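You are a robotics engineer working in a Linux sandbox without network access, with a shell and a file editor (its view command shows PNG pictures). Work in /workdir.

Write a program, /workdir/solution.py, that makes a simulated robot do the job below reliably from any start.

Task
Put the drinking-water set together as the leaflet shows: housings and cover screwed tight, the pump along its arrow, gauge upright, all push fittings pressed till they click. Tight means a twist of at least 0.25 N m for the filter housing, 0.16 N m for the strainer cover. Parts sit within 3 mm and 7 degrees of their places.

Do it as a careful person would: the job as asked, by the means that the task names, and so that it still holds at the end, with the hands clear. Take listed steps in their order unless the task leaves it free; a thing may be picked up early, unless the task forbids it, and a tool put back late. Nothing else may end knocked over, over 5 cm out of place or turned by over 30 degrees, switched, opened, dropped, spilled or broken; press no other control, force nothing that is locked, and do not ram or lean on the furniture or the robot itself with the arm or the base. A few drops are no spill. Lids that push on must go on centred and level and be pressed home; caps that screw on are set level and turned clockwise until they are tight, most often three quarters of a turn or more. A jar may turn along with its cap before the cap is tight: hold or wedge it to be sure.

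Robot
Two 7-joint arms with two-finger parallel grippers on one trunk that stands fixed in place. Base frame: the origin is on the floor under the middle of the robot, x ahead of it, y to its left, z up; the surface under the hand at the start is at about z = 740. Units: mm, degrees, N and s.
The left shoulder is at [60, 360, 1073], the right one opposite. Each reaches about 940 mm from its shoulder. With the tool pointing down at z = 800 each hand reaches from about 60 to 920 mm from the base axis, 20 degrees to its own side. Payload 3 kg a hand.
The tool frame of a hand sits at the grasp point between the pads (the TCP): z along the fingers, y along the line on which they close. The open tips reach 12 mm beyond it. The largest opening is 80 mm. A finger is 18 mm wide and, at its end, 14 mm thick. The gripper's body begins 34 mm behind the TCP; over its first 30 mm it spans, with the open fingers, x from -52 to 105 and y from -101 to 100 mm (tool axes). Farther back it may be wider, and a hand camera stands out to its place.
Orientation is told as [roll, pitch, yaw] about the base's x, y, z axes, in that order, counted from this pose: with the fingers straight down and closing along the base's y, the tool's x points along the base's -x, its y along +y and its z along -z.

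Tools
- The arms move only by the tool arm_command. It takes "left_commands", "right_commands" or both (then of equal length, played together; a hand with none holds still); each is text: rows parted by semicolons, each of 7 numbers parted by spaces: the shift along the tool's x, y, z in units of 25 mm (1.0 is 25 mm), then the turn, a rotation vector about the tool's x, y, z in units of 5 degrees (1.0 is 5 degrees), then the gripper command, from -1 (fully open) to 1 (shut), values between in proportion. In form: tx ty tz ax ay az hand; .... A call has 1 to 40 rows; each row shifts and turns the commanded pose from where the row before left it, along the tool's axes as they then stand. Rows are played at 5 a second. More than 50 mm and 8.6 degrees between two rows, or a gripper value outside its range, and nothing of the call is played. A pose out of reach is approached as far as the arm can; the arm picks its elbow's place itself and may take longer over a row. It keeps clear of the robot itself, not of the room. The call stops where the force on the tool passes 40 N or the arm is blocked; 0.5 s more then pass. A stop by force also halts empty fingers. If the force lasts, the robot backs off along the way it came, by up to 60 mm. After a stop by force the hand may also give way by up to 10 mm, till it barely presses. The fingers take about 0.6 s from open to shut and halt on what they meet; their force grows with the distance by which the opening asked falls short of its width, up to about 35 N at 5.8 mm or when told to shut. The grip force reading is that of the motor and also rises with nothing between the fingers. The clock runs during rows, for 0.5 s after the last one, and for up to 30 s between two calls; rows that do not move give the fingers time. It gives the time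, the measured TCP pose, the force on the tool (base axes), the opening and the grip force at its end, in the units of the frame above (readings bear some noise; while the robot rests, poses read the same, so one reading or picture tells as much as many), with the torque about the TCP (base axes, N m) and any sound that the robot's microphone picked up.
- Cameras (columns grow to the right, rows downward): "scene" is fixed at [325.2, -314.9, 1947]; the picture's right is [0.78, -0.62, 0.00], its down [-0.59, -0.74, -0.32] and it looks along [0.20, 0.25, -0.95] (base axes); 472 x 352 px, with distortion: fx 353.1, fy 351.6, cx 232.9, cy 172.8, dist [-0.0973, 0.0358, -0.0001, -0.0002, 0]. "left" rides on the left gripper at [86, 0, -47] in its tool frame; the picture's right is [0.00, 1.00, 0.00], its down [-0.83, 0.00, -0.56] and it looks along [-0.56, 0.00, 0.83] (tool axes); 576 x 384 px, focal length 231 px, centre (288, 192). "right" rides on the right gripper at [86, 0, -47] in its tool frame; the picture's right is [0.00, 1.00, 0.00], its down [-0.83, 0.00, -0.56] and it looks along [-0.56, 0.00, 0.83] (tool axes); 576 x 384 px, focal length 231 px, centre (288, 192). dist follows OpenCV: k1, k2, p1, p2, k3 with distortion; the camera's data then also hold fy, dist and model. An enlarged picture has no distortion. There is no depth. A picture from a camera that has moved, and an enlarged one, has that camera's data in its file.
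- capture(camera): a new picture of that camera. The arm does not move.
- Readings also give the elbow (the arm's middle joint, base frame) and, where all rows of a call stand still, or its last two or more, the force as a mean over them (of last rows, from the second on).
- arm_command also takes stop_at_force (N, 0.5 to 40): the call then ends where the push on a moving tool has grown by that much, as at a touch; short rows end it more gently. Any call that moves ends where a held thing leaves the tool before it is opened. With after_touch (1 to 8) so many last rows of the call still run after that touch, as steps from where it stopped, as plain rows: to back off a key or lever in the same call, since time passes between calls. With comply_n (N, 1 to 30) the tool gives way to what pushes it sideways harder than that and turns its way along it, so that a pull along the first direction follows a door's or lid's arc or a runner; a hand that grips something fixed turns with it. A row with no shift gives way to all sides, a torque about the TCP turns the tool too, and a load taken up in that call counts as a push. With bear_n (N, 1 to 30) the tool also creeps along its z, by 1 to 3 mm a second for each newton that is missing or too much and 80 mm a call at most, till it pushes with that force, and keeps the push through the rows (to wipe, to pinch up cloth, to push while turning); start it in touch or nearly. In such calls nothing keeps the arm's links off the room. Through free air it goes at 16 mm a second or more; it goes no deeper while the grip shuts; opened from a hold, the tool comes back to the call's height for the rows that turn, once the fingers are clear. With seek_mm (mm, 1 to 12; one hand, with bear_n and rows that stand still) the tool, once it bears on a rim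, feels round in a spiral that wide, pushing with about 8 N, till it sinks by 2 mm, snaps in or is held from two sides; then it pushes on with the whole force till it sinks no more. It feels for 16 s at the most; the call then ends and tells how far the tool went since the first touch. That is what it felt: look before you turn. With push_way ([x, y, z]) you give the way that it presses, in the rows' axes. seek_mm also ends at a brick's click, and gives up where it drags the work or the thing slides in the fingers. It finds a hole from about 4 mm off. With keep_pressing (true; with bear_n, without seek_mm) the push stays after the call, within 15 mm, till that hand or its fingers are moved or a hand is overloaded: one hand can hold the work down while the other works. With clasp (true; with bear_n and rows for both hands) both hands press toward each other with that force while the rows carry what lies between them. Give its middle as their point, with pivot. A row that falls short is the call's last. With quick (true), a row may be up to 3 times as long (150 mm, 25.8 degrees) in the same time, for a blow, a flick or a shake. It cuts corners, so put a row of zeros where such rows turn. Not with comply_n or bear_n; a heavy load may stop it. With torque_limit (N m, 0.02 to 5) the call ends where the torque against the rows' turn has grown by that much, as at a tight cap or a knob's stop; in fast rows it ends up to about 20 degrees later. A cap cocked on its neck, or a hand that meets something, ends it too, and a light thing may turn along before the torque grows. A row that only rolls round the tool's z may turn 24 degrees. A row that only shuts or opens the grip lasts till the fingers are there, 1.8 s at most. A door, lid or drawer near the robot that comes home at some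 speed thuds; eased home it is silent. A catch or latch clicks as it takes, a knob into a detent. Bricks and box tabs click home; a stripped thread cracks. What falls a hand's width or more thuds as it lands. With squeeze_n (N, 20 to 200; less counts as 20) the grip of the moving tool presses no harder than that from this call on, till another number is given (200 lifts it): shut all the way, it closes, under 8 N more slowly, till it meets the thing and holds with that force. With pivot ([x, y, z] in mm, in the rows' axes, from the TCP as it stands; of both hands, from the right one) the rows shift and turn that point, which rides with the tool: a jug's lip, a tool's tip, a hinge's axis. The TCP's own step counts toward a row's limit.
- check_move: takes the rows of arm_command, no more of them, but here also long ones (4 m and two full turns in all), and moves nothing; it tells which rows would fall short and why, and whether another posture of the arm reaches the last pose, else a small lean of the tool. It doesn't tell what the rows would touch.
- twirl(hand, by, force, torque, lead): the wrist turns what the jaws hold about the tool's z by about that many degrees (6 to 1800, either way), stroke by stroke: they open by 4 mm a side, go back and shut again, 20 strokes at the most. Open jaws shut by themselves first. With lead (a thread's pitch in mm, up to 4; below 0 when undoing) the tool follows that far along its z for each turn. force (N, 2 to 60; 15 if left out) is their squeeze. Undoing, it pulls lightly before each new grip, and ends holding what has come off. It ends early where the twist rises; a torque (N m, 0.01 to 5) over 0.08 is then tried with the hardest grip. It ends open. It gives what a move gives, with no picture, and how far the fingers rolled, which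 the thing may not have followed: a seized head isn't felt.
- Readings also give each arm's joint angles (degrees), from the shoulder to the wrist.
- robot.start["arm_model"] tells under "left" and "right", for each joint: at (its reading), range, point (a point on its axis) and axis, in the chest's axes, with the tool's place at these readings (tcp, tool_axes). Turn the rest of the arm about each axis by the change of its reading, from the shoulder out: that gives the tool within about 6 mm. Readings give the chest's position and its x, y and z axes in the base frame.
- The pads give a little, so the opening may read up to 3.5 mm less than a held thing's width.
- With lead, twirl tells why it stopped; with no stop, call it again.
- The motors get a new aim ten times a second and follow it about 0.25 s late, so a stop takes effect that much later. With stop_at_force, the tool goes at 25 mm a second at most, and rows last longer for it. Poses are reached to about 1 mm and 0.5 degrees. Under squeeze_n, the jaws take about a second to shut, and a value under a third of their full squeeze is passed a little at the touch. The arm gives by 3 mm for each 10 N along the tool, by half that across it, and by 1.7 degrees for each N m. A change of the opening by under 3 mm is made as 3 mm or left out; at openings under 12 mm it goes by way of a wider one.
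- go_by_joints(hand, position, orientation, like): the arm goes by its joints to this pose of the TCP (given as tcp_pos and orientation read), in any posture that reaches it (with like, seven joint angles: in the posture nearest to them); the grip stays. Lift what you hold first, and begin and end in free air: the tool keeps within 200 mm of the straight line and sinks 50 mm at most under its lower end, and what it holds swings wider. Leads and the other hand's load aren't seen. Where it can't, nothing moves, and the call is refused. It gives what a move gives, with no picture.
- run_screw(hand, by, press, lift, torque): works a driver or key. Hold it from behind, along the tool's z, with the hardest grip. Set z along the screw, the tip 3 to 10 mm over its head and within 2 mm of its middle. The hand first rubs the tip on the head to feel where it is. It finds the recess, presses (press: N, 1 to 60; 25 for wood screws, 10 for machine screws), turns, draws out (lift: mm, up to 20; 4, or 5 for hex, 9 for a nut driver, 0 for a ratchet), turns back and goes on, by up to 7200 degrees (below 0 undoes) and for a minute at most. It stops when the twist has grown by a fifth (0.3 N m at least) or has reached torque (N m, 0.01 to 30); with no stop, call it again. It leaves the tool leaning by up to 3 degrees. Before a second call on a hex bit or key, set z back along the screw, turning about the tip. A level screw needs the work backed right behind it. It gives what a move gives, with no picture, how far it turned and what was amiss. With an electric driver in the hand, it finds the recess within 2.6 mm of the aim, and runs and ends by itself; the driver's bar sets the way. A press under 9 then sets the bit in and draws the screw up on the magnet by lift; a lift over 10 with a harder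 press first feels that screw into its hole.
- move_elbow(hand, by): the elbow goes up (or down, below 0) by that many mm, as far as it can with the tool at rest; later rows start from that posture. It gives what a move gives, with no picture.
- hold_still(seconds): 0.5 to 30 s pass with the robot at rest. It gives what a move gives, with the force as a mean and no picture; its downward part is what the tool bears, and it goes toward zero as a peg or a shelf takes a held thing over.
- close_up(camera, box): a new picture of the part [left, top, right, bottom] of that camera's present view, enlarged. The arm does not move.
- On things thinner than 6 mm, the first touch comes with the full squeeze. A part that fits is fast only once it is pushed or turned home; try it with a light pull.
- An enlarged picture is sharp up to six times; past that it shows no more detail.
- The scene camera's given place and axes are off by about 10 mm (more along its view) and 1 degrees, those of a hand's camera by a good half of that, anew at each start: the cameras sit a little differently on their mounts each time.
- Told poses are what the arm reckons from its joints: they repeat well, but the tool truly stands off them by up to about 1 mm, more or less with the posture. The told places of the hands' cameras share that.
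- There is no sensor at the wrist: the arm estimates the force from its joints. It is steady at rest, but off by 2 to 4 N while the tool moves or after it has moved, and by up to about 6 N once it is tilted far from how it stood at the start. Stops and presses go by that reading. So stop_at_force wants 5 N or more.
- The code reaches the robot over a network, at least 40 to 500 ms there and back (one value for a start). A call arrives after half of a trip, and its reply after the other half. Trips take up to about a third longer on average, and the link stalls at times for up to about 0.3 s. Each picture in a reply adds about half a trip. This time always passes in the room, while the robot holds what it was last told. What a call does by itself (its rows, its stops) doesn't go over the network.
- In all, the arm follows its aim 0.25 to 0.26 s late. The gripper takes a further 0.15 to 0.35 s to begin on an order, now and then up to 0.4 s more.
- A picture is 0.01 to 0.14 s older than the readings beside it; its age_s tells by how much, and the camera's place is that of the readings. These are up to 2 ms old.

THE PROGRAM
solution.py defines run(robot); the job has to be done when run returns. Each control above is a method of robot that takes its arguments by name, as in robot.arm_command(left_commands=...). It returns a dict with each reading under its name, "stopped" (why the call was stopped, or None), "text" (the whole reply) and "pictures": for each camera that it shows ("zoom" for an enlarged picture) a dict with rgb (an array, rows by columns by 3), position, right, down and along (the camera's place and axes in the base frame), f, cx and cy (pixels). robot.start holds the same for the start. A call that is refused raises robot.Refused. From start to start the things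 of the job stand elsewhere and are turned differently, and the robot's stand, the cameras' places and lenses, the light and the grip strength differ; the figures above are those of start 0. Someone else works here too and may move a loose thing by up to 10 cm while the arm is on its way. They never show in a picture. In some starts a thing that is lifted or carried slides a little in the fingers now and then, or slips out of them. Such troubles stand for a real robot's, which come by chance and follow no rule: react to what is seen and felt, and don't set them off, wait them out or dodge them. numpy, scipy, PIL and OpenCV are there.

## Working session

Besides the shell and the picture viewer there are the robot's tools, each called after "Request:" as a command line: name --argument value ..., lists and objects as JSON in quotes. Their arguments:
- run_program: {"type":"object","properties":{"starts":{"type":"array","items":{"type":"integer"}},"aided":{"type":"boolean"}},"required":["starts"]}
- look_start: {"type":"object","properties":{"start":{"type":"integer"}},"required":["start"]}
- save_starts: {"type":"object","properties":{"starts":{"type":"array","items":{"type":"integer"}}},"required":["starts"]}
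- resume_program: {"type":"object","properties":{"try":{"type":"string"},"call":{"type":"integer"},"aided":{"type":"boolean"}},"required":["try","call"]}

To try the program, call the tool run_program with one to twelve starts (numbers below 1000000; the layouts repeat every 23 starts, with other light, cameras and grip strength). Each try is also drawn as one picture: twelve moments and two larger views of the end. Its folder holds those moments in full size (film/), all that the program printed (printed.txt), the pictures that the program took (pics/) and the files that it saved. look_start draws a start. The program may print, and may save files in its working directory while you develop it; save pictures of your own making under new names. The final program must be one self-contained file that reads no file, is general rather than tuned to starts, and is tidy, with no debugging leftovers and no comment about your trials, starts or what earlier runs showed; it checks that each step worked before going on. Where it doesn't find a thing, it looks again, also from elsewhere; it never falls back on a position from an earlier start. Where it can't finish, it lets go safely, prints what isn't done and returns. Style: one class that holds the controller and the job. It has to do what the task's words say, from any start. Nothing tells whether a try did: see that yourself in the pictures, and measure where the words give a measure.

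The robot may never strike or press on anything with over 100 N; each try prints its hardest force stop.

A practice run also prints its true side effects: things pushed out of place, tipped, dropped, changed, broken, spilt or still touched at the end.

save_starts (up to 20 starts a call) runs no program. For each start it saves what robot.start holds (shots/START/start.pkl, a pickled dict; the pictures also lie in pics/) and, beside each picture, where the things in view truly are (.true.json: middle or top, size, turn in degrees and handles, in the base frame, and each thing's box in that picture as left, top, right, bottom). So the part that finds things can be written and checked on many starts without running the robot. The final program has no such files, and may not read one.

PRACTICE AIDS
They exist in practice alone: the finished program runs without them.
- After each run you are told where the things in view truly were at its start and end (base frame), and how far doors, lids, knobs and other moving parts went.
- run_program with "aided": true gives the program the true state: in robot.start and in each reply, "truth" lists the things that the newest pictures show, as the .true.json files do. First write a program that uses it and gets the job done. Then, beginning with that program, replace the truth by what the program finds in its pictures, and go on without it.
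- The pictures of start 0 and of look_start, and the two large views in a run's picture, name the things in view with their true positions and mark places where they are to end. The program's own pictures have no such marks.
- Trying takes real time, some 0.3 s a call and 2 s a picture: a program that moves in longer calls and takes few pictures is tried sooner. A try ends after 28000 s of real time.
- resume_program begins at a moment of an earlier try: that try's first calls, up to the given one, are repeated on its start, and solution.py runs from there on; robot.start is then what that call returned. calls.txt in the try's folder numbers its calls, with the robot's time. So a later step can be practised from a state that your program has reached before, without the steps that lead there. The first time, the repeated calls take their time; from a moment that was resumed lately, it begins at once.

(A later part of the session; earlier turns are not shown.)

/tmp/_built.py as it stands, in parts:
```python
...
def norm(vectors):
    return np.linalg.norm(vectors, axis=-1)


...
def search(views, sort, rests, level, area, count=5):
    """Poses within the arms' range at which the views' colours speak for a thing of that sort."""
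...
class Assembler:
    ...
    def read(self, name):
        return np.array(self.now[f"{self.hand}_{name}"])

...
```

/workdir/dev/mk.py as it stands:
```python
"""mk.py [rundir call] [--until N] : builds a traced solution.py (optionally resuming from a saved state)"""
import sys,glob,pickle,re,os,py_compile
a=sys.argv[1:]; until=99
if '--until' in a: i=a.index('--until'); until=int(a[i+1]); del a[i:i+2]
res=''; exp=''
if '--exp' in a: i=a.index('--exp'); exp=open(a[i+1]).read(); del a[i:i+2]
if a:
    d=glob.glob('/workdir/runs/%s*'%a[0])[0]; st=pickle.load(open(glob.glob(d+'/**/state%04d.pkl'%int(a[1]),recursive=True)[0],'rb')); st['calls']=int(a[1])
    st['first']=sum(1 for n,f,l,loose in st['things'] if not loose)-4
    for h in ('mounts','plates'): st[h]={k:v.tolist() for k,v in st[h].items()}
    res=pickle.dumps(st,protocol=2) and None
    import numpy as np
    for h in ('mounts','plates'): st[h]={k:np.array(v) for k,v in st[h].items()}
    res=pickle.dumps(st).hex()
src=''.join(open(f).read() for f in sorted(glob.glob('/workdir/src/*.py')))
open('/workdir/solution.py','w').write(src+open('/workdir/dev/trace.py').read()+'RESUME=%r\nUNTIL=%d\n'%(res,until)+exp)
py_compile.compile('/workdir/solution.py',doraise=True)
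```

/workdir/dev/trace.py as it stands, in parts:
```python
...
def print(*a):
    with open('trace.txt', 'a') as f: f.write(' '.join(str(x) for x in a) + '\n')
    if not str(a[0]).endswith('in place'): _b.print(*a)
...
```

```bash
cd /workdir; cat /tmp/mc0.txt /tmp/mc1.txt | awk '{print $3,$2}' | sort | uniq -c | tr '\n' ';'; echo; grep -h "gaga\|pupu" /tmp/mc0.txt /tmp/mc1.txt | cut -c1-230; grep -h "0. -100" /tmp/mc0.txt /tmp/mc1.txt | grep " ok " | cut -c1-230
```

```text
      5 blca ok;      2 blta FAIL;      7 blta ok;     35 fiho ok;      3 gaga FAIL;      3 gaga ok;      6 grta ok;      3 lipi FAIL;     19 lipi ok;      9 orca ok;      1 pupu FAIL;      9 pupu ok;     26 seri ok;      7 stco ok;     10 stme ok;     12 whca ok;
16 ok pupu [ 690. -403.] rel [  20. -353.] r631 ax [-67.  73. -16.] 7s  PUSH pupu R0 o0 [ 40. -44.](4) pupu:R51h>48l(11)
19 ok pupu [405. -76.] rel [-265.   23.] r447 ax [ 75.  64. -16.] 3s  pupu:L51h>48l(9)
21 FAIL pupu [ 808. -127.] rel [138. -77.] r784 ax [ 86.  48. -16.] 2s 
25 ok gaga [ 720. -595.] rel [  50. -345.] r701 ax [  0.   0. 100.] 0s 
27 ok pupu [ 799. -478.] rel [ 130. -328.] r748 ax [ 84.  53. -16.] 15s  lipi:R18h>18h(9) PUSH pupu R12r o0 [-118.  -75.](10) pupu:R51h>48l(11).
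29 ok pupu [ 526. -314.] rel [-144. -163.] r469 ax [  0.   0. 100.] 0s 
35 FAIL gaga [ 795. -202.] rel [  75. -251.] r752 ax [  -0.    0. -100.] 2s 
46 ok gaga [ 855. -639.] rel [ 185. -389.] r842 ax [-56. -59.  57.] 3s  PUSH gaga R38r o0 [-16.  12.](3)
103 FAIL gaga [ 481. -175.] rel [-189. -125.] r460 ax [  -0.    0. -100.] 3s 
129 FAIL gaga [ 504. -209.] rel [-166. -160.] r469 ax [ 84. -54.   0.] 1s 
153 ok pupu [ 788. -437.] rel [ 119. -288.] r732 ax [ 55.  82. -16.] 6s  PUSH pupu R0 o0 [-56. -83.](6) pupu:R51h>48l(11)
168 ok pupu [ 800. -179.] rel [ 130. -130.] r762 ax [-98. -10. -16.] 4s  PUSH pupu R0 o0 [  18. -179.](11) pupu:R51h>48l(12)
175 ok pupu [ 865. -437.] rel [ 195. -387.] r809 ax [ 24. -96. -16.] 9s  PUSH pupu R30l o0 [-136.  -34.](9) pupu:R51h>48l(11)
179 ok pupu [ 411. -234.] rel [-260. -184.] r373 ax [ 42. -89. -16.] 3s  pupu:R51h>48l(10)
185 ok pupu [ 700. -561.] rel [  30. -511.] r670 ax [  0.   0. 100.] 0s 
189 ok grta [ 696. -246.] rel [  26. -197.] r646 ax [  0.   0. 100.] 9s  gaga:R0>0(16)
198 ok gaga [ 556. -195.] rel [-114. -146.] r523 ax [-79.  21.  57.] 6s  gaga:R6l>50h(17)
1 ok fiho [ 546. -127.] rel [-124.  123.] r539 ax [   0. -100.    0.] 0s  fiho:R50hr>42l(7).
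15 ok stco [556.  13.] rel [-114.  164.] r606 ax [  -0.   -0. -100.] 3s  stco:R42l>48h(12)
20 ok fiho [ 780. -529.] rel [  60. -378.] r740 ax [   0.    0. -100.] 2s  fiho:R42l>48h(11)
38 ok stco [716.  26.] rel [ 46. 276.] r736 ax [   0.   -0. -100.] 3s  stco:R42l>48h(11)
119 ok fiho [804.  56.] rel [134. 106.] r804 ax [  -0.   -0. -100.] 2s  fiho:L42l>48h(12)
```

```bash
cd /workdir; python3 - <<'EOF'
import glob,re,numpy as np
for f in sorted(glob.glob('runs/0[4-6][0-9]_start*/trace.txt')):
    if f[5:8] not in ('041','046','049','054','063'): continue
    L=open(f).read().split('\n'); last=None; out=[]
    for i,l in enumerate(L):
        m=re.search(r'> bring t=\d+ c=(\d+) (.*?) (left|right) .* from \[(.*?)\] ax\[(.*?)\]',l)
        if m: last=(m.group(2),np.array(m.group(4).split(),float),m.group(1),np.array(m.group(5).split(),float))
        m=re.search(r'< take False \[(.*?)\] ax\[(.*?)\]',l)
        if m and last:
            h={'filter housing':52.5,'strainer cover':28}.get(last[0],0)/100
            p=np.array(m.group(1).split(),float)+h*np.array(m.group(2).split(),float); q=last[1]+h*last[3]
            if np.linalg.norm(p-q)>15: out.append('%s c%s %s>%s'%(last[0],last[2],q[:2].round(),p[:2].round()))
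    print(f[5:17],out)
EOF
(timeout 500 python3 dev/mc.py m 0 150 > /tmp/mc0.txt 2>&1 &) ; timeout 500 python3 dev/mc.py m 150 300 > /tmp/mc1.txt 2>&1; sleep 3; cat /tmp/mc0.txt /tmp/mc1.txt | grep -c ok;  grep -hv " ok " /tmp/mc0.txt /tmp/mc1.txt | cut -c1-220
```

```text
041_start10/ ['filter housing c345 [460. -80.]>[420. 135.]', 'blue hose tail c845 [ 544. -181.]>[344.  39.]']
041_start3/t []
041_start4/t []
041_start6/t []
046_start14/ ['gauge c795 [ 625. -550.]>[ 580. -557.]']
046_start15/ ['pump c604 [ 664. -454.]>[ 626. -511.]']
046_start19/ []
046_start3/t []
046_start8/t []
049_start26/ []
049_start27/ []
049_start28/ ['link pipe c32 [802. -55.]>[ 799. -120.]']
049_start32/ ['green hose tail c723 [492. -20.]>[507. -16.]']
049_start35/ []
049_start42/ ['blue hose tail c698 [440. 144.]>[413. 136.]']
054_start23/ []
054_start34/ []
054_start36/ ['pump c648 [500. 470.]>[557. 456.]']
054_start39/ []
054_start40/ ['strainer cover c499 [763. 372.]>[717. 392.]']
054_start58/ []
063_start41/ []
063_start43/ []
063_start44/ []
063_start45/ ['filter housing c395 [920. 214.]>[990. 226.]']
063_start49/ []
063_start62/ []
289
13 FAIL fiho [974. 146.] rel [253. 297.] r938 ax [ 98. -17.   0.] 70s 
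109 FAIL lipi [ 935. -545.] rel [ 265. -495.] r894 ax [98. 20. -0.] 22s 
119 FAIL fiho [806. -39.] rel [135.  12.] r812 ax [-18. -98.   0.] 52s 
132 FAIL fiho [995. 256.] rel [325. 308.] r941 ax [91. 42.  0.] 54s 
143 FAIL fiho [ 993. -513.] rel [ 323. -362.] r945 ax [  1. 100.  -0.] 59s 
148 FAIL blta [834. -48.] rel [113. -97.] r834 ax [-31. -95.   0.] 65s 
150 FAIL fiho [ 996. -384.] rel [ 326. -334.] r936 ax [-93.  38.   0.] 81s 
176 FAIL fiho [ 954. -552.] rel [ 284. -402.] r915 ax [-14.  99.  -0.] 58s 
183 FAIL fiho [ 987. -466.] rel [ 317. -416.] r934 ax [-57. -82.   1.] 60s 
240 FAIL fiho [ 999. -492.] rel [ 279. -341.] r949 ax [-99. -16.  -1.] 55s 
273 FAIL fiho [ 959. -572.] rel [ 289. -422.] r923 ax [-18.  98.  -0.] 65s 
```

```bash
cd /workdir; python3 dev/mk.py
```

```text
(no output)
```

Request:
run_program --starts '[64,67,68,47,48,50,51,53]'

```text
start 64: the program ran to its end; ended at 1462 s after 831 calls; force stops 0; side effects: none; picture: runs/070_start64/film.png
truly, at the start (base frame, mm): seal ring middle [529.0, 300.0, 750.0], turned -103.0 degrees; white cartridge middle [720.0, 431.0, 775.0], turned 85.0 degrees; seal ring middle [617.0, 279.0, 750.0], turned -103.0 degrees; black cartridge middle [367.0, 158.0, 775.0], turned -157.0 degrees; seal ring middle [704.0, 258.0, 750.0], turned -103.0 degrees; orange cartridge middle [932.0, 355.0, 775.0], turned 107.0 degrees; strainer mesh middle [503.0, 99.0, 757.0], turned -11.0 degrees; filter housing middle [540.0, -202.0, 768.0], turned -94.0 degrees; filter housing middle [866.0, -531.0, 768.0], turned -39.0 degrees; filter housing middle [802.0, 18.0, 768.0], turned -91.0 degrees; strainer cover middle [803.0, 236.0, 760.0], turned -12.0 degrees; water pump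 middle [748.0, -441.0, 765.0], turned -119.0 degrees; blue hose tail middle [788.0, -276.0, 749.0], turned -86.0 degrees; link pipe middle [654.0, -572.0, 748.0], turned -18.0 degrees; pressure gauge middle [452.0, -216.0, 760.0], turned -55.0 degrees; fittings block middle [581.0, -389.0, 749.0], turned -90.0 degrees
truly, at the end (base frame, mm): seal ring middle [711.0, -50.0, 766.0], turned -154.0 degrees; white cartridge middle [711.0, 38.0, 819.0], turned 83.0 degrees; seal ring middle [712.0, 37.0, 766.0], turned -143.0 degrees; black cartridge middle [713.0, -50.0, 819.0], turned 74.0 degrees; seal ring middle [713.0, -139.0, 766.0], turned 67.0 degrees; orange cartridge middle [712.0, -138.0, 819.0], turned 105.0 degrees; strainer mesh middle [626.0, 87.0, 795.0], turned -3.0 degrees; filter housing middle [712.0, -138.0, 821.0], turned -133.0 degrees; filter housing middle [712.0, 38.0, 821.0], turned -137.0 degrees; filter housing middle [712.0, -50.0, 822.0], turned -163.0 degrees; strainer cover middle [625.0, 87.0, 792.0], turned 92.0 degrees; water pump middle [625.0, -50.0, 789.0], turned -90.0 degrees; link pipe middle [625.0, 5.0, 820.0], turned 90.0 degrees; blue hose tail middle [712.0, 102.0, 794.0], turned -15.0 degrees; link pipe middle [625.0, -106.0, 820.0], turned 90.0 degrees; green hose tail middle [712.0, -202.0, 794.0], turned -164.0 degrees
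the set is together
cpu 69 calls 831

start 67: the program ran to its end; ended at 1653 s after 869 calls; force stops 0; side effects: none; picture: runs/070_start67/film.png
truly, at the start (base frame, mm): seal ring middle [566.0, 323.0, 750.0], turned -94.0 degrees; white cartridge middle [467.0, 44.0, 775.0], turned 52.0 degrees; seal ring middle [656.0, 316.0, 750.0], turned -94.0 degrees; black cartridge middle [796.0, 79.0, 775.0], turned 82.0 degrees; seal ring middle [746.0, 309.0, 750.0], turned -94.0 degrees; orange cartridge middle [797.0, 190.0, 775.0], turned 73.0 degrees; strainer mesh middle [589.0, 165.0, 757.0], turned -54.0 degrees; filter housing middle [839.0, -347.0, 768.0], turned -78.0 degrees; filter housing middle [659.0, -557.0, 768.0], turned -21.0 degrees; filter housing middle [896.0, 262.0, 768.0], turned -141.0 degrees; strainer cover middle [787.0, -33.0, 760.0], turned 11.0 degrees; water pump middle [732.0, -343.0, 765.0], turned -137.0 degrees; link pipe middle [465.0, -116.0, 748.0], turned 9.0 degrees; blue hose tail middle [553.0, -83.0, 749.0], turned -32.0 degrees; link pipe middle [381.0, -192.0, 748.0], turned -148.0 degrees; green hose tail middle [746.0, -462.0, 749.0], turned 159.0 degrees
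truly, at the end (base frame, mm): seal ring middle [711.0, -51.0, 766.0], turned 131.0 degrees; white cartridge middle [712.0, 37.0, 819.0], turned 55.0 degrees; seal ring middle [711.0, -138.0, 766.0], turned 52.0 degrees; black cartridge middle [713.0, -50.0, 819.0], turned 123.0 degrees; seal ring middle [712.0, 38.0, 766.0], turned -173.0 degrees; orange cartridge middle [713.0, -138.0, 819.0], turned 9.0 degrees; strainer mesh middle [626.0, 88.0, 795.0], turned -38.0 degrees; filter housing middle [712.0, -50.0, 822.0], turned -51.0 degrees; filter housing middle [712.0, 38.0, 821.0], turned -137.0 degrees; filter housing middle [712.0, -138.0, 821.0], turned -54.0 degrees; strainer cover middle [625.0, 87.0, 792.0], turned 101.0 degrees; water pump middle [625.0, -50.0, 789.0], turned -90.0 degrees; link pipe middle [625.0, -106.0, 820.0], turned 90.0 degrees; blue hose tail middle [712.0, 102.0, 794.0], turned -56.0 degrees; link pipe middle [625.0, 6.0, 820.0], turned 91.0 degrees; green hose tail middle [712.0, -202.0, 794.0], turned 100.0 degrees
the arm was stopped: stopped in row 7 (right hand): the held thing left the tool; the commanded pose is now the measured one
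looking for the green hose tail
the set is together
cpu 101 calls 869

start 68: the program ran to its end; ended at 517 s after 296 calls; force stops 0; side effects: none; picture: runs/070_start68/film.png
truly, at the start (base frame, mm): seal ring middle [569.0, 282.0, 750.0], turned -99.0 degrees; white cartridge middle [591.0, 69.0, 775.0], turned -102.0 degrees; seal ring middle [658.0, 268.0, 750.0], turned -99.0 degrees; black cartridge middle [657.0, 352.0, 775.0], turned 21.0 degrees; seal ring middle [747.0, 254.0, 750.0], turned -99.0 degrees; orange cartridge middle [535.0, -104.0, 775.0], turned -86.0 degrees; strainer mesh middle [581.0, -25.0, 757.0], turned 2.0 degrees; filter housing middle [773.0, -496.0, 768.0], turned -104.0 degrees; filter housing middle [953.0, -495.0, 768.0], turned 12.0 degrees; filter housing middle [920.0, 216.0, 768.0], turned -176.0 degrees; strainer cover middle [875.0, -72.0, 760.0], turned 7.0 degrees; water pump middle [833.0, -392.0, 765.0], turned 37.0 degrees; link pipe middle [854.0, -225.0, 748.0], turned -64.0 degrees; blue hose tail middle [416.0, -404.0, 749.0], turned 67.0 degrees; link pipe middle [617.0, -313.0, 748.0], turned -78.0 degrees; green hose tail middle [491.0, -454.0, 749.0], turned -144.0 degrees
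truly, at the end (base frame, mm): seal ring middle [762.0, -238.0, 766.0], turned 168.0 degrees; white cartridge middle [591.0, 69.0, 775.0], turned -102.0 degrees; seal ring middle [761.0, -149.0, 778.0], turned -125.0 degrees; black cartridge middle [657.0, 352.0, 775.0], turned 21.0 degrees; seal ring middle [762.0, -61.0, 766.0], turned 49.0 degrees; orange cartridge middle [535.0, -104.0, 775.0], turned -86.0 degrees; strainer mesh middle [581.0, -25.0, 757.0], turned 2.0 degrees; filter housing middle [773.0, -496.0, 768.0], turned -104.0 degrees; filter housing middle [953.0, -495.0, 768.0], turned 12.0 degrees; filter housing middle [920.0, 216.0, 768.0], turned -176.0 degrees; strainer cover middle [410.0, 63.0, 760.0], turned 90.0 degrees; water pump middle [833.0, -392.0, 765.0], turned 37.0 degrees; link pipe middle [440.0, 200.0, 748.0], turned 90.0 degrees; blue hose tail middle [416.0, -404.0, 749.0], turned 67.0 degrees; link pipe middle [617.0, -313.0, 748.0], turned -78.0 degrees; green hose tail middle [491.0, -454.0, 749.0], turned -144.0 degrees
the arm was stopped: stopped (right hand): the held thing left the tool; the commanded pose is now the measured one
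looking for the seal ring
looking for the seal ring
stopped: the seal ring can't be brought to its place
not done: seal ring, white cartridge, black cartridge, orange cartridge, filter housing, filter housing, filter housing, strainer mesh, strainer cover, pump, link pipe, link pipe, blue hose tail, green hose tail, gauge
cpu 51 calls 296

start 47: the program ran to its end; ended at 1555 s after 859 calls; force stops 1, the hardest at 40 N; side effects: none; picture: runs/070_start47/film.png
truly, at the start (base frame, mm): seal ring middle [564.0, 360.0, 750.0], turned -104.0 degrees; white cartridge middle [521.0, -33.0, 775.0], turned -39.0 degrees; seal ring middle [651.0, 338.0, 750.0], turned -104.0 degrees; black cartridge middle [657.0, 172.0, 775.0], turned -168.0 degrees; seal ring middle [738.0, 315.0, 750.0], turned -104.0 degrees; orange cartridge middle [523.0, 68.0, 775.0], turned 119.0 degrees; strainer mesh middle [827.0, 278.0, 757.0], turned 40.0 degrees; filter housing middle [797.0, -226.0, 768.0], turned 49.0 degrees; filter housing middle [740.0, -538.0, 768.0], turned 88.0 degrees; filter housing middle [764.0, 163.0, 768.0], turned -162.0 degrees; strainer cover middle [575.0, 204.0, 760.0], turned -115.0 degrees; water pump middle [851.0, -485.0, 765.0], turned -174.0 degrees; link pipe middle [514.0, -238.0, 748.0], turned 122.0 degrees; blue hose tail middle [806.0, -332.0, 749.0], turned -98.0 degrees; link pipe middle [702.0, -404.0, 748.0], turned 16.0 degrees; green hose tail middle [437.0, -349.0, 749.0], turned 107.0 degrees
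truly, at the end (base frame, mm): seal ring middle [712.0, -101.0, 766.0], turned -158.0 degrees; white cartridge middle [712.0, -12.0, 819.0], turned -25.0 degrees; seal ring middle [712.0, -188.0, 766.0], turned 68.0 degrees; black cartridge middle [713.0, -101.0, 819.0], turned 69.0 degrees; seal ring middle [711.0, -11.0, 766.0], turned -161.0 degrees; orange cartridge middle [712.0, -188.0, 819.0], turned 82.0 degrees; strainer mesh middle [625.0, 37.0, 795.0], turned 9.0 degrees; filter housing middle [712.0, -188.0, 821.0], turned -48.0 degrees; filter housing middle [712.0, -12.0, 821.0], turned -61.0 degrees; filter housing middle [712.0, -100.0, 821.0], turned -68.0 degrees; strainer cover middle [625.0, 37.0, 792.0], turned -142.0 degrees; water pump middle [625.0, -100.0, 789.0], turned -90.0 degrees; link pipe middle [625.0, -156.0, 820.0], turned 90.0 degrees; blue hose tail middle [712.0, 52.0, 794.0], turned -12.0 degrees; link pipe middle [625.0, -45.0, 820.0], turned 90.0 degrees; green hose tail middle [712.0, -252.0, 794.0], turned -166.0 degrees
the arm was stopped: stopped in row 1 (left hand): the held thing left the tool; the commanded pose is now the measured one
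looking for the seal ring
the arm was stopped: stopped (right hand): the held thing left the tool; the commanded pose is now the measured one
looking for the filter housing
the arm was stopped: stopped in row 5 (left hand): the held thing left the tool; the commanded pose is now the measured one
looking for the strainer cover
the arm was stopped: stopped in row 5 (left hand): the held thing left the tool; the commanded pose is now the measured one
looking for the strainer cover
the set is together
cpu 86 calls 859

start 48: the program ran to its end; ended at 1512 s after 844 calls; force stops 1, the hardest at 40 N; side effects: none; picture: runs/070_start48/film.png
truly, at the start (base frame, mm): seal ring middle [632.0, 368.0, 750.0], turned -84.0 degrees; white cartridge middle [418.0, 268.0, 775.0], turned -25.0 degrees; seal ring middle [721.0, 377.0, 750.0], turned -84.0 degrees; black cartridge middle [513.0, 27.0, 775.0], turned -31.0 degrees; seal ring middle [811.0, 386.0, 750.0], turned -84.0 degrees; orange cartridge middle [547.0, 213.0, 775.0], turned 63.0 degrees; strainer mesh middle [542.0, 97.0, 757.0], turned -147.0 degrees; filter housing middle [819.0, -36.0, 768.0], turned -147.0 degrees; filter housing middle [829.0, -244.0, 768.0], turned 55.0 degrees; filter housing middle [788.0, 212.0, 768.0], turned 46.0 degrees; strainer cover middle [785.0, 67.0, 760.0], turned -3.0 degrees; water pump middle [453.0, -173.0, 765.0], turned -152.0 degrees; link pipe middle [852.0, -377.0, 748.0], turned -113.0 degrees; blue hose tail middle [544.0, -225.0, 749.0], turned -48.0 degrees; link pipe middle [741.0, -389.0, 748.0], turned 137.0 degrees; green hose tail middle [426.0, -305.0, 749.0], turned 40.0 degrees
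truly, at the end (base frame, mm): seal ring middle [713.0, -138.0, 766.0], turned 59.0 degrees; white cartridge middle [713.0, 38.0, 819.0], turned -131.0 degrees; seal ring middle [713.0, 37.0, 766.0], turned -148.0 degrees; black cartridge middle [713.0, -50.0, 819.0], turned -108.0 degrees; seal ring middle [712.0, -51.0, 766.0], turned -165.0 degrees; orange cartridge middle [713.0, -138.0, 819.0], turned -110.0 degrees; strainer mesh middle [625.0, 87.0, 795.0], turned -67.0 degrees; filter housing middle [712.0, 38.0, 821.0], turned -143.0 degrees; filter housing middle [712.0, -50.0, 821.0], turned -65.0 degrees; filter housing middle [712.0, -138.0, 821.0], turned -167.0 degrees; strainer cover middle [625.0, 87.0, 792.0], turned 125.0 degrees; water pump middle [625.0, -50.0, 789.0], turned -90.0 degrees; link pipe middle [625.0, 5.0, 820.0], turned 90.0 degrees; blue hose tail middle [712.0, 102.0, 794.0], turned -13.0 degrees; link pipe middle [625.0, -106.0, 820.0], turned 90.0 degrees; green hose tail middle [712.0, -202.0, 794.0], turned -159.0 degrees
the set is together
cpu 73 calls 844

start 50: the program ran to its end; ended at 1563 s after 861 calls; force stops 0; side effects: none; picture: runs/070_start50/film.png
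truly, at the start (base frame, mm): seal ring middle [617.0, 395.0, 750.0], turned -86.0 degrees; white cartridge middle [504.0, 344.0, 775.0], turned 174.0 degrees; seal ring middle [707.0, 401.0, 750.0], turned -86.0 degrees; black cartridge middle [481.0, -42.0, 775.0], turned 144.0 degrees; seal ring middle [797.0, 407.0, 750.0], turned -86.0 degrees; orange cartridge middle [774.0, 115.0, 775.0], turned 67.0 degrees; strainer mesh middle [687.0, 284.0, 757.0], turned -107.0 degrees; filter housing middle [875.0, -382.0, 768.0], turned -104.0 degrees; filter housing middle [762.0, -288.0, 768.0], turned 3.0 degrees; filter housing middle [866.0, 267.0, 768.0], turned 36.0 degrees; strainer cover middle [541.0, 0.0, 760.0], turned 89.0 degrees; water pump middle [710.0, -511.0, 765.0], turned 84.0 degrees; link pipe middle [446.0, -287.0, 748.0], turned 172.0 degrees; blue hose tail middle [787.0, -542.0, 749.0], turned 7.0 degrees; link pipe middle [689.0, -380.0, 748.0], turned 124.0 degrees; green hose tail middle [573.0, -182.0, 749.0], turned 164.0 degrees
truly, at the end (base frame, mm): seal ring middle [711.0, -137.0, 766.0], turned 71.0 degrees; white cartridge middle [713.0, 38.0, 819.0], turned 45.0 degrees; seal ring middle [712.0, 39.0, 766.0], turned -166.0 degrees; black cartridge middle [713.0, -50.0, 819.0], turned 99.0 degrees; seal ring middle [711.0, -49.0, 766.0], turned -130.0 degrees; orange cartridge middle [713.0, -138.0, 819.0], turned 38.0 degrees; strainer mesh middle [625.0, 87.0, 795.0], turned -127.0 degrees; filter housing middle [712.0, -138.0, 822.0], turned -67.0 degrees; filter housing middle [712.0, -50.0, 821.0], turned -59.0 degrees; filter housing middle [712.0, 38.0, 821.0], turned 74.0 degrees; strainer cover middle [625.0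, 87.0, 792.0], turned 77.0 degrees; water pump middle [625.0, -50.0, 789.0], turned -90.0 degrees; link pipe middle [625.0, 5.0, 820.0], turned 90.0 degrees; blue hose tail middle [712.0, 102.0, 794.0], turned -38.0 degrees; link pipe middle [625.0, -106.0, 820.0], turned 90.0 degrees; green hose tail middle [712.0, -202.0, 794.0], turned -165.0 degrees
the set is together
cpu 69 calls 861

start 51: the program ran to its end; ended at 1587 s after 862 calls; force stops 0; side effects: none; picture: runs/070_start51/film.png
truly, at the start (base frame, mm): seal ring middle [567.0, 483.0, 750.0], turned -97.0 degrees; white cartridge middle [473.0, 324.0, 775.0], turned -73.0 degrees; seal ring middle [657.0, 472.0, 750.0], turned -97.0 degrees; black cartridge middle [498.0, 3.0, 775.0], turned -108.0 degrees; seal ring middle [746.0, 461.0, 750.0], turned -97.0 degrees; orange cartridge middle [493.0, 210.0, 775.0], turned -170.0 degrees; strainer mesh middle [848.0, 365.0, 757.0], turned 148.0 degrees; filter housing middle [686.0, -338.0, 768.0], turned -147.0 degrees; filter housing middle [752.0, -422.0, 768.0], turned -11.0 degrees; filter housing middle [846.0, 428.0, 768.0], turned 6.0 degrees; strainer cover middle [708.0, 305.0, 760.0], turned 28.0 degrees; water pump middle [445.0, -165.0, 765.0], turned 101.0 degrees; link pipe middle [820.0, -55.0, 748.0], turned 89.0 degrees; blue hose tail middle [515.0, -64.0, 749.0], turned 8.0 degrees; link pipe middle [755.0, -202.0, 748.0], turned -88.0 degrees; green hose tail middle [479.0, -440.0, 749.0], turned -6.0 degrees
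truly, at the end (base frame, mm): seal ring middle [712.0, 50.0, 766.0], turned -168.0 degrees; white cartridge middle [712.0, 137.0, 819.0], turned -83.0 degrees; seal ring middle [712.0, -37.0, 766.0], turned -164.0 degrees; black cartridge middle [712.0, 50.0, 819.0], turned -98.0 degrees; seal ring middle [712.0, 138.0, 766.0], turned -148.0 degrees; orange cartridge middle [712.0, -37.0, 819.0], turned 94.0 degrees; strainer mesh middle [625.0, 188.0, 795.0], turned -133.0 degrees; filter housing middle [712.0, -38.0, 821.0], turned -78.0 degrees; filter housing middle [712.0, 50.0, 821.0], turned -148.0 degrees; filter housing middle [712.0, 138.0, 821.0], turned 54.0 degrees; strainer cover middle [625.0, 187.0, 792.0], turned 76.0 degrees; water pump middle [625.0, 50.0, 789.0], turned -90.0 degrees; link pipe middle [625.0, -6.0, 820.0], turned 90.0 degrees; blue hose tail middle [712.0, 202.0, 794.0], turned -22.0 degrees; link pipe middle [625.0, 105.0, 820.0], turned 90.0 degrees; green hose tail middle [712.0, -102.0, 794.0], turned -163.0 degrees
looking for the link pipe
the set is together
cpu 69 calls 862

start 53: the program ran to its end; ended at 1592 s after 808 calls; force stops 0; side effects: none; picture: runs/070_start53/film.png
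truly, at the start (base frame, mm): seal ring middle [583.0, 380.0, 750.0], turned -86.0 degrees; white cartridge middle [812.0, 218.0, 775.0], turned 4.0 degrees; seal ring middle [673.0, 386.0, 750.0], turned -86.0 degrees; black cartridge middle [408.0, 178.0, 775.0], turned -37.0 degrees; seal ring middle [763.0, 393.0, 750.0], turned -86.0 degrees; orange cartridge middle [493.0, 114.0, 775.0], turned 14.0 degrees; strainer mesh middle [815.0, 163.0, 757.0], turned 46.0 degrees; filter housing middle [915.0, -297.0, 768.0], turned -8.0 degrees; filter housing middle [767.0, -554.0, 768.0], turned -91.0 degrees; filter housing middle [872.0, 422.0, 768.0], turned 113.0 degrees; strainer cover middle [729.0, 209.0, 760.0], turned -118.0 degrees; water pump middle [757.0, -299.0, 765.0], turned -123.0 degrees; link pipe middle [455.0, -374.0, 748.0], turned -135.0 degrees; blue hose tail middle [444.0, -185.0, 749.0], turned 42.0 degrees; link pipe middle [500.0, -68.0, 748.0], turned 81.0 degrees; green hose tail middle [829.0, -446.0, 749.0], turned -102.0 degrees
truly, at the end (base frame, mm): seal ring middle [713.0, -139.0, 766.0], turned 68.0 degrees; white cartridge middle [712.0, 39.0, 819.0], turned -34.0 degrees; seal ring middle [712.0, 37.0, 766.0], turned -166.0 degrees; black cartridge middle [713.0, -50.0, 819.0], turned -122.0 degrees; seal ring middle [712.0, -50.0, 766.0], turned -171.0 degrees; orange cartridge middle [713.0, -138.0, 819.0], turned -120.0 degrees; strainer mesh middle [625.0, 87.0, 795.0], turned 153.0 degrees; filter housing middle [712.0, -138.0, 821.0], turned -61.0 degrees; filter housing middle [712.0, 38.0, 821.0], turned -137.0 degrees; filter housing middle [712.0, -50.0, 821.0], turned -73.0 degrees; strainer cover middle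 [625.0, 87.0, 792.0], turned 90.0 degrees; water pump middle [625.0, -50.0, 789.0], turned -90.0 degrees; link pipe middle [625.0, 5.0, 820.0], turned 90.0 degrees; blue hose tail middle [712.0, 102.0, 794.0], turned -17.0 degrees; link pipe middle [625.0, -106.0, 820.0], turned 90.0 degrees; green hose tail middle [712.0, -202.0, 794.0], turned -166.0 degrees
looking for the strainer mesh
the set is together
cpu 76 calls 808
```

```bash
cd /workdir; grep -v "fit pic" runs/070_start68/trace.txt | tail -62 | cut -c1-220; cat dev/an.py
```

```text
    < tuck True
  < fasten True [-0.4  0.4  0.3]
< mount True
seal ring: in place
> mount t=209 c=112 1 seal ring
  > bring t=209 c=112 seal ring left 15h>15h mode 11 cost 10.0 last True from [747.9 254.8 746.1] ax[  0.  -0. 100.] yaw21 to [762.6 -62.1 779.1] ax[  0.   0. 100.] yaw-30
      . arm_command {'squeeze_n': 200} c=123 t=228.3 tcp [747.3 254.7 762.3] F [-0.2 -0.2 -1.4] w 34.6 heard None rolled None STOP None
    < take True [747.4 254.4 746.8] ax[ -0.  -0. 100.] yaw21 w 34.5
      < lower True off [ 0.7  0.6 -3.6] F [-0.8 -0.8 -0.4]
    < slip_on off [-0.1  0.  -2.1] w 50.2
  < bring True
    > tuck t=252 c=137 
      hanging 0.36 high at -120
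      . arm_command {'stop_at_force': 9} c=145 t=268.2 tcp [762.7 -61.9 784.7] F [-1.1 -1.   3.5] w 46.6 heard None rolled None STOP the force on the tool changed by as much as was 
      . arm_command {'bear_n': 16} c=146 t=271.5 tcp [762.8 -61.3 784.2] F [-6.1 -2.9 16.5] w 47.1 heard None rolled None STOP None
      hanging 0.32 high at 92
      . arm_command {'stop_at_force': 9} c=157 t=286.4 tcp [762.3 -63.8 787.8] F [-0.7 -1.2  3.4] w 46.6 heard None rolled None STOP the force on the tool changed by as much as was 
      . arm_command {'bear_n': 16} c=158 t=289.7 tcp [763.3 -61.4 783.8] F [-3.  -0.4 15.6] w 46.4 heard None rolled None STOP None
      hanging 0.46 high at 89
      . arm_command {'stop_at_force': 9} c=169 t=308.1 tcp [761.8 -63.6 793.7] F [ 0.6  1.6 -0.4] w 46.8 heard None rolled None STOP the force on the tool changed by as much as was 
      . arm_command {'bear_n': 16} c=170 t=311.4 tcp [762.4 -63.4 783.2] F [-5.5  0.3 15.3] w 46.5 heard None rolled None STOP None
      hanging 0.67 high at 85
      hanging 0.44 high at -134
    < tuck True
  < fasten True [-0.4 -0.9 -0.4]
< mount True
seal ring: in place
> mount t=329 c=184 2 seal ring
  > bring t=329 c=184 seal ring left 15h>15h mode 11 cost 22.7 last False from [658.6 268.8 746.9] ax[  0.   0. 100.] yaw-4 to [550. 170. 740.] ax[  0.  -0. 100.] yaw135
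      . arm_command {'squeeze_n': 200} c=193 t=345.9 tcp [658.8 268.1 762.3] F [-1.   0.3  0.6] w 35.9 heard None rolled None STOP None
    < take True [658.4 268.3 746.8] ax[ -0.   0. 100.] yaw-4 w 35.9
      . arm_command {'stop_at_force': 7} c=200 t=356.3 tcp [550.6 169.5 754.6] F [-1.8  0.1  1.1] w 35.9 heard None rolled None STOP the force on the tool changed by as much as was 
    < lower True off [ 0.   0.6 -0.1] F [-1.8  0.1  1.1]
  < bring False
  > bring t=360 c=203 seal ring right 0>0 mode 21 cost 8.5 last True from [550. 170. 740.] ax[  0.  -0. 100.] yaw135 to [ 762.4 -150.1  779.1] ax[  0.   0. 100.] yaw60
      . arm_command {'squeeze_n': 200} c=218 t=381.0 tcp [550.2 170.4 753.9] F [ 1.1 -0.6  1.5] w 36.3 heard None rolled None STOP None
    < take True [550.1 170.1 740. ] ax[ -0.  -0. 100.] yaw135 w 36.3
    . go_by_joints {} c=221 t=385.5 tcp [ 752.8 -122.6  849.7] F [-0.9 -2.   2.6] w 35.2 heard None rolled None STOP the held thing left the tool; the commanded pose
the arm was stopped: stopped (right hand): the held thing left the tool; the commanded pose is now the measured one
  > seek t=387 c=223 seal ring
looking for the seal ring
    > look_round t=387 c=223 [ 752.2 -119.9  740. ]
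    match seal ring None
    match seal ring None
    match seal ring None
    match seal ring None
    match seal ring None
    match seal ring None
  < seek True [ 752.2 -119.9  835.3] ax[  1.  -0. 100.] yaw61
  > seek t=448 c=259 seal ring
looking for the seal ring
    > look_round t=448 c=259 [ 752.2 -119.9  740. ]
    match seal ring None
    match seal ring None
    match seal ring None
    match seal ring None
    match seal ring None
    match seal ring None
  < seek True [ 752.2 -119.9  835.3] ax[  1.  -0. 100.] yaw61
stopped: the seal ring can't be brought to its place
not done: seal ring, white cartridge, black cartridge, orange cartridge, filter housing, filter housing, filter housing, strainer mesh, strainer cover, pump, link pipe, link pipe, blue hose tail, green hose tail, gauge
cpu 51 calls 296
"""an.py RUN [start..]: anomalies in the traces"""
import sys,glob,re
for d in sorted(glob.glob('/workdir/runs/%s_start*'%sys.argv[1])):
    if len(sys.argv)>2 and d.split('start')[-1] not in sys.argv[2:]: continue
    print('=====',d); L=open(d+'/trace.txt').read().split('\n'); step=''
    for i,l in enumerate(L):
        s=l.strip(); show=False
        if s.startswith('> mount'): step=' '.join(s.split()[4:6])
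        if 'STOP' in s and not re.search('STOP (None|the force on the tool changed|the twist at the wrist rose)',s): show=True; s=re.sub(r' heard None| rolled None','',s)
        if re.match(r'(< (take|lower|fasten|mount|screw|press|tuck) (False|None)|> (seek|shove|replan|look_round|set_down)|< seek|REFUSED|Trace|  File|\w*Error)',s): show=True
        if s and not re.match(r'[<>.]|fit |match |calib|.*: in place',s) and not l.startswith('    '): show=True
        if 'heard' in s and not re.search('heard (None|snap )',s): show=True
        if show: print('%4d [%s] %s'%(i+1,step,s[:190]))
```

```bash
cd /workdir; python3 dev/an.py 070 64 67 47 48 50 51 53 | cut -c1-210
```

```text
===== /workdir/runs/070_start47
  70 [1 seal] > replan_held t=135 c=74 grip off [-3.5  0.1  2.6] [  0.3 -19.6   0.1]
  72 [1 seal] . arm_command {} c=75 t=135.5 tcp [712.1 -11.7 817.5] F [-0.5  1.2  1.3] w 35.4 STOP the held thing left the tool; the commanded pose
  73 [1 seal] the arm was stopped: stopped in row 1 (left hand): the held thing left the tool; the commanded pose is now the measured one
  76 [1 seal] > seek t=137 c=77 seal ring
  77 [1 seal] looking for the seal ring
  78 [1 seal] > look_round t=137 c=77 [712.1 -12.  740. ]
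  85 [1 seal] < seek True [712.1 -12.  807.7] ax[  8. -32.  94.] yaw-75
  90 [1 seal] . arm_command {'bear_n': 16} c=122 t=214.4 tcp [710.3 -12.3 781.8] F [-0.3  0.3  2.5] w 46.7 STOP the force on the tool passed its limit at 40 N (
 170 [6 filter] REFUSED go_by_joints it found no way there; nothing moved
 260 [8 filter] . go_by_joints {} c=393 t=727.9 tcp [412.4 -36.9 930.2] F [ 1.4 -0.1  0.7] w 4.5 heard thud STOP the held thing left the tool; the commanded pose
 261 [8 filter] the arm was stopped: stopped (right hand): the held thing left the tool; the commanded pose is now the measured one
 262 [8 filter] > seek t=729 c=394 filter housing
 263 [8 filter] looking for the filter housing
 264 [8 filter] > look_round t=729 c=394 [369.5 -12.7 740. ]
 266 [8 filter] < seek False [275.5 -14.5 767.6] ax[ 92. -40.   0.] yaw-24
 325 [10 strainer] . arm_command {} c=502 t=933.6 tcp [581.2 216.  872.6] F [ 0.7 -3.   0.3] w 10.2 STOP the held thing left the tool; the commanded pose
 326 [10 strainer] the arm was stopped: stopped in row 5 (left hand): the held thing left the tool; the commanded pose is now the measured one
 327 [10 strainer] > seek t=935 c=503 strainer cover
 328 [10 strainer] looking for the strainer cover
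 329 [10 strainer] > look_round t=935 c=503 [563.3 178.3 740. ]
 331 [10 strainer] > look_round t=943 c=509 [676.7 224.3 760.1]
 333 [10 strainer] < seek False [677.2 227.  760.2] ax[-94.  33.  -0.] yaw-19
 345 [10 strainer] . arm_command {} c=522 t=967.1 tcp [636.1 239.8 914.8] F [-1.7 -0.7  2.1] w 19.7 heard thud STOP the held thing left the tool; the commanded pose
 346 [10 strainer] the arm was stopped: stopped in row 5 (left hand): the held thing left the tool; the commanded pose is now the measured one
 347 [10 strainer] > seek t=968 c=523 strainer cover
 348 [10 strainer] looking for the strainer cover
 349 [10 strainer] > look_round t=968 c=523 [675.7 225.5 740. ]
 351 [10 strainer] > look_round t=977 c=528 [515.4 279.1 760.5]
 353 [10 strainer] < seek False [514.7 278.4 760.1] ax[-95.  30.  -0.] yaw-25
 444 [13 link] REFUSED go_by_joints it found no way there; nothing moved
 531 [16 gauge] the set is together
 532 [16 gauge] cpu 86 calls 859
===== /workdir/runs/070_start48
 227 [7 filter] . twirl {'by': 140.0, 'force': 15, 'torque': 0.5, 'lead': 3.0} c=346 t=619.1 tcp [711.9 -49.6 857.8] F [2.  0.8 0.1] w 56.0 rolled 102.0 STOP the force on the tool passed its limit at 40 N (
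 293 [10 strainer] < take False [783.   39.3 760.5] ax[  4. 100.  -0.] yaw-94 w 77.6
 327 [10 strainer] < take False [485.2 109.1 760. ] ax[-50. -87.   0.] yaw150 w 61.6
 426 [13 link] REFUSED go_by_joints it found no way there; nothing moved
 485 [16 gauge] < take False [ 679.1 -468.   742.2] ax[ -0.   0. 100.] yaw116 w 58.1
 508 [16 gauge] the set is together
 509 [16 gauge] cpu 73 calls 844
===== /workdir/runs/070_start50
  92 [2 seal] > replan_held t=189 c=107 grip off [-4.2  0.7  3.8] [ 0.9 -4.2  1.1]
 195 [7 filter] REFUSED go_by_joints it found no way there; nothing moved
 250 [8 filter] < take False [ 474.1 -200.1  769.1] ax[ -0. 100.   0.] yaw90 w 78.3
 356 [11 pump] > replan_held t=1151 c=588 grip off [0.5 0.1 4.7] [-1.7  4.7  2.4]
 461 [15 green] < take False [ 406.4 -143.7  749. ] ax[17. 98.  0.] yaw80 w 40.5
 486 [16 gauge] < take False [ 549.1 -556.6  740.9] ax[ -0.   0. 100.] yaw129 w 58.5
 510 [16 gauge] the set is together
 511 [16 gauge] cpu 69 calls 861
===== /workdir/runs/070_start51
  49 [] < take False [801.5 -55.  748.6] ax[100.  -1.  -0.] yaw173 w 79.9
  53 [] > seek t=95 c=46 link pipe
  54 [] looking for the link pipe
  55 [] > look_round t=95 c=46 [801.5 -55.  740. ]
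  57 [] < seek False [ 785.3 -107.6  748.3] ax[100.  -1.  -0.] yaw-131
  58 [] < take False [ 785.3 -107.6  748.3] ax[100.  -1.  -0.] yaw-131 w 79.9
 226 [7 filter] < take False [358.5 112.  769. ] ax[ 86. -50.   0.] yaw-29 w 78.4
 492 [16 gauge] REFUSED go_by_joints it found no way there; nothing moved
 509 [16 gauge] the set is together
 510 [16 gauge] cpu 69 calls 862
===== /workdir/runs/070_start53
 250 [8 filter] < lower False off [0.6 0.3 7.3] F [-1.5  2.3  0.5]
 275 [9 strainer] > seek t=852 c=417 strainer mesh
 276 [9 strainer] looking for the strainer mesh
 277 [9 strainer] > look_round t=852 c=417 [815.  162.7 740. ]
 279 [9 strainer] < seek False [810.7 110.1 740.5] ax[ -0.  -0. 100.] yaw44
 280 [9 strainer] < take False [810.7 110.1 740.5] ax[ -0.  -0. 100.] yaw44 w 80.0
 396 [13 link] REFUSED go_by_joints it found no way there; nothing moved
 402 [13 link] < lower False off [ 1.  -0.2  7. ] F [0.5 2.9 2.9]
 407 [13 link] . arm_command {'bear_n': 8, 'seek_mm': 4, 'push_way': [0.8120835268918063, -0.020365294581496253, 0.5831857338169153]} c=681 t=1378.8 tcp [ 615.  -106.4  828.8] F [-1.5  1.1  4. ] w 69.2 STO
 481 [16 gauge] the set is together
 482 [16 gauge] cpu 76 calls 808
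===== /workdir/runs/070_start64
 134 [5 orange] > replan_held t=250 c=175 grip off [-0.5  0.3 14.2] [0.  0.6 0. ]
 273 [10 strainer] < take False [829.7 230.7 760.3] ax[-98.  21.  -1.] yaw-14 w 61.5
 459 [16 gauge] the set is together
 460 [16 gauge] cpu 69 calls 831
===== /workdir/runs/070_start67
  65 [] > replan_held t=114 c=49 grip off [  0.4  -0.2 -19. ] [ -76.2   -0.  -163. ]
 345 [10 strainer] < take False [ 444.2 -329.5  760.5] ax[-50.  87.   0.] yaw116 w 62.1
 465 [14 blue] < take False [393.5 135.2 749.6] ax[ 84. -55.   0.] yaw-123 w 40.3
 500 [15 green] . arm_command {} c=791 t=1520.8 tcp [410.4 -39.5 952.5] F [ 1.4 -3.4  2.5] w 0.0 heard thud STOP the held thing left the tool; the commanded pose
 501 [15 green] the arm was stopped: stopped in row 7 (right hand): the held thing left the tool; the commanded pose is now the measured one
 502 [15 green] > seek t=1522 c=792 green hose tail
 503 [15 green] looking for the green hose tail
 504 [15 green] > look_round t=1522 c=792 [398.1 -61.  740. ]
 506 [15 green] > look_round t=1530 c=797 [443.9  44.7 749.1]
 508 [15 green] < seek False [443.7  44.3 749.6] ax[44. 90. -0.] yaw-116
 551 [16 gauge] the set is together
 552 [16 gauge] cpu 101 calls 869
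```

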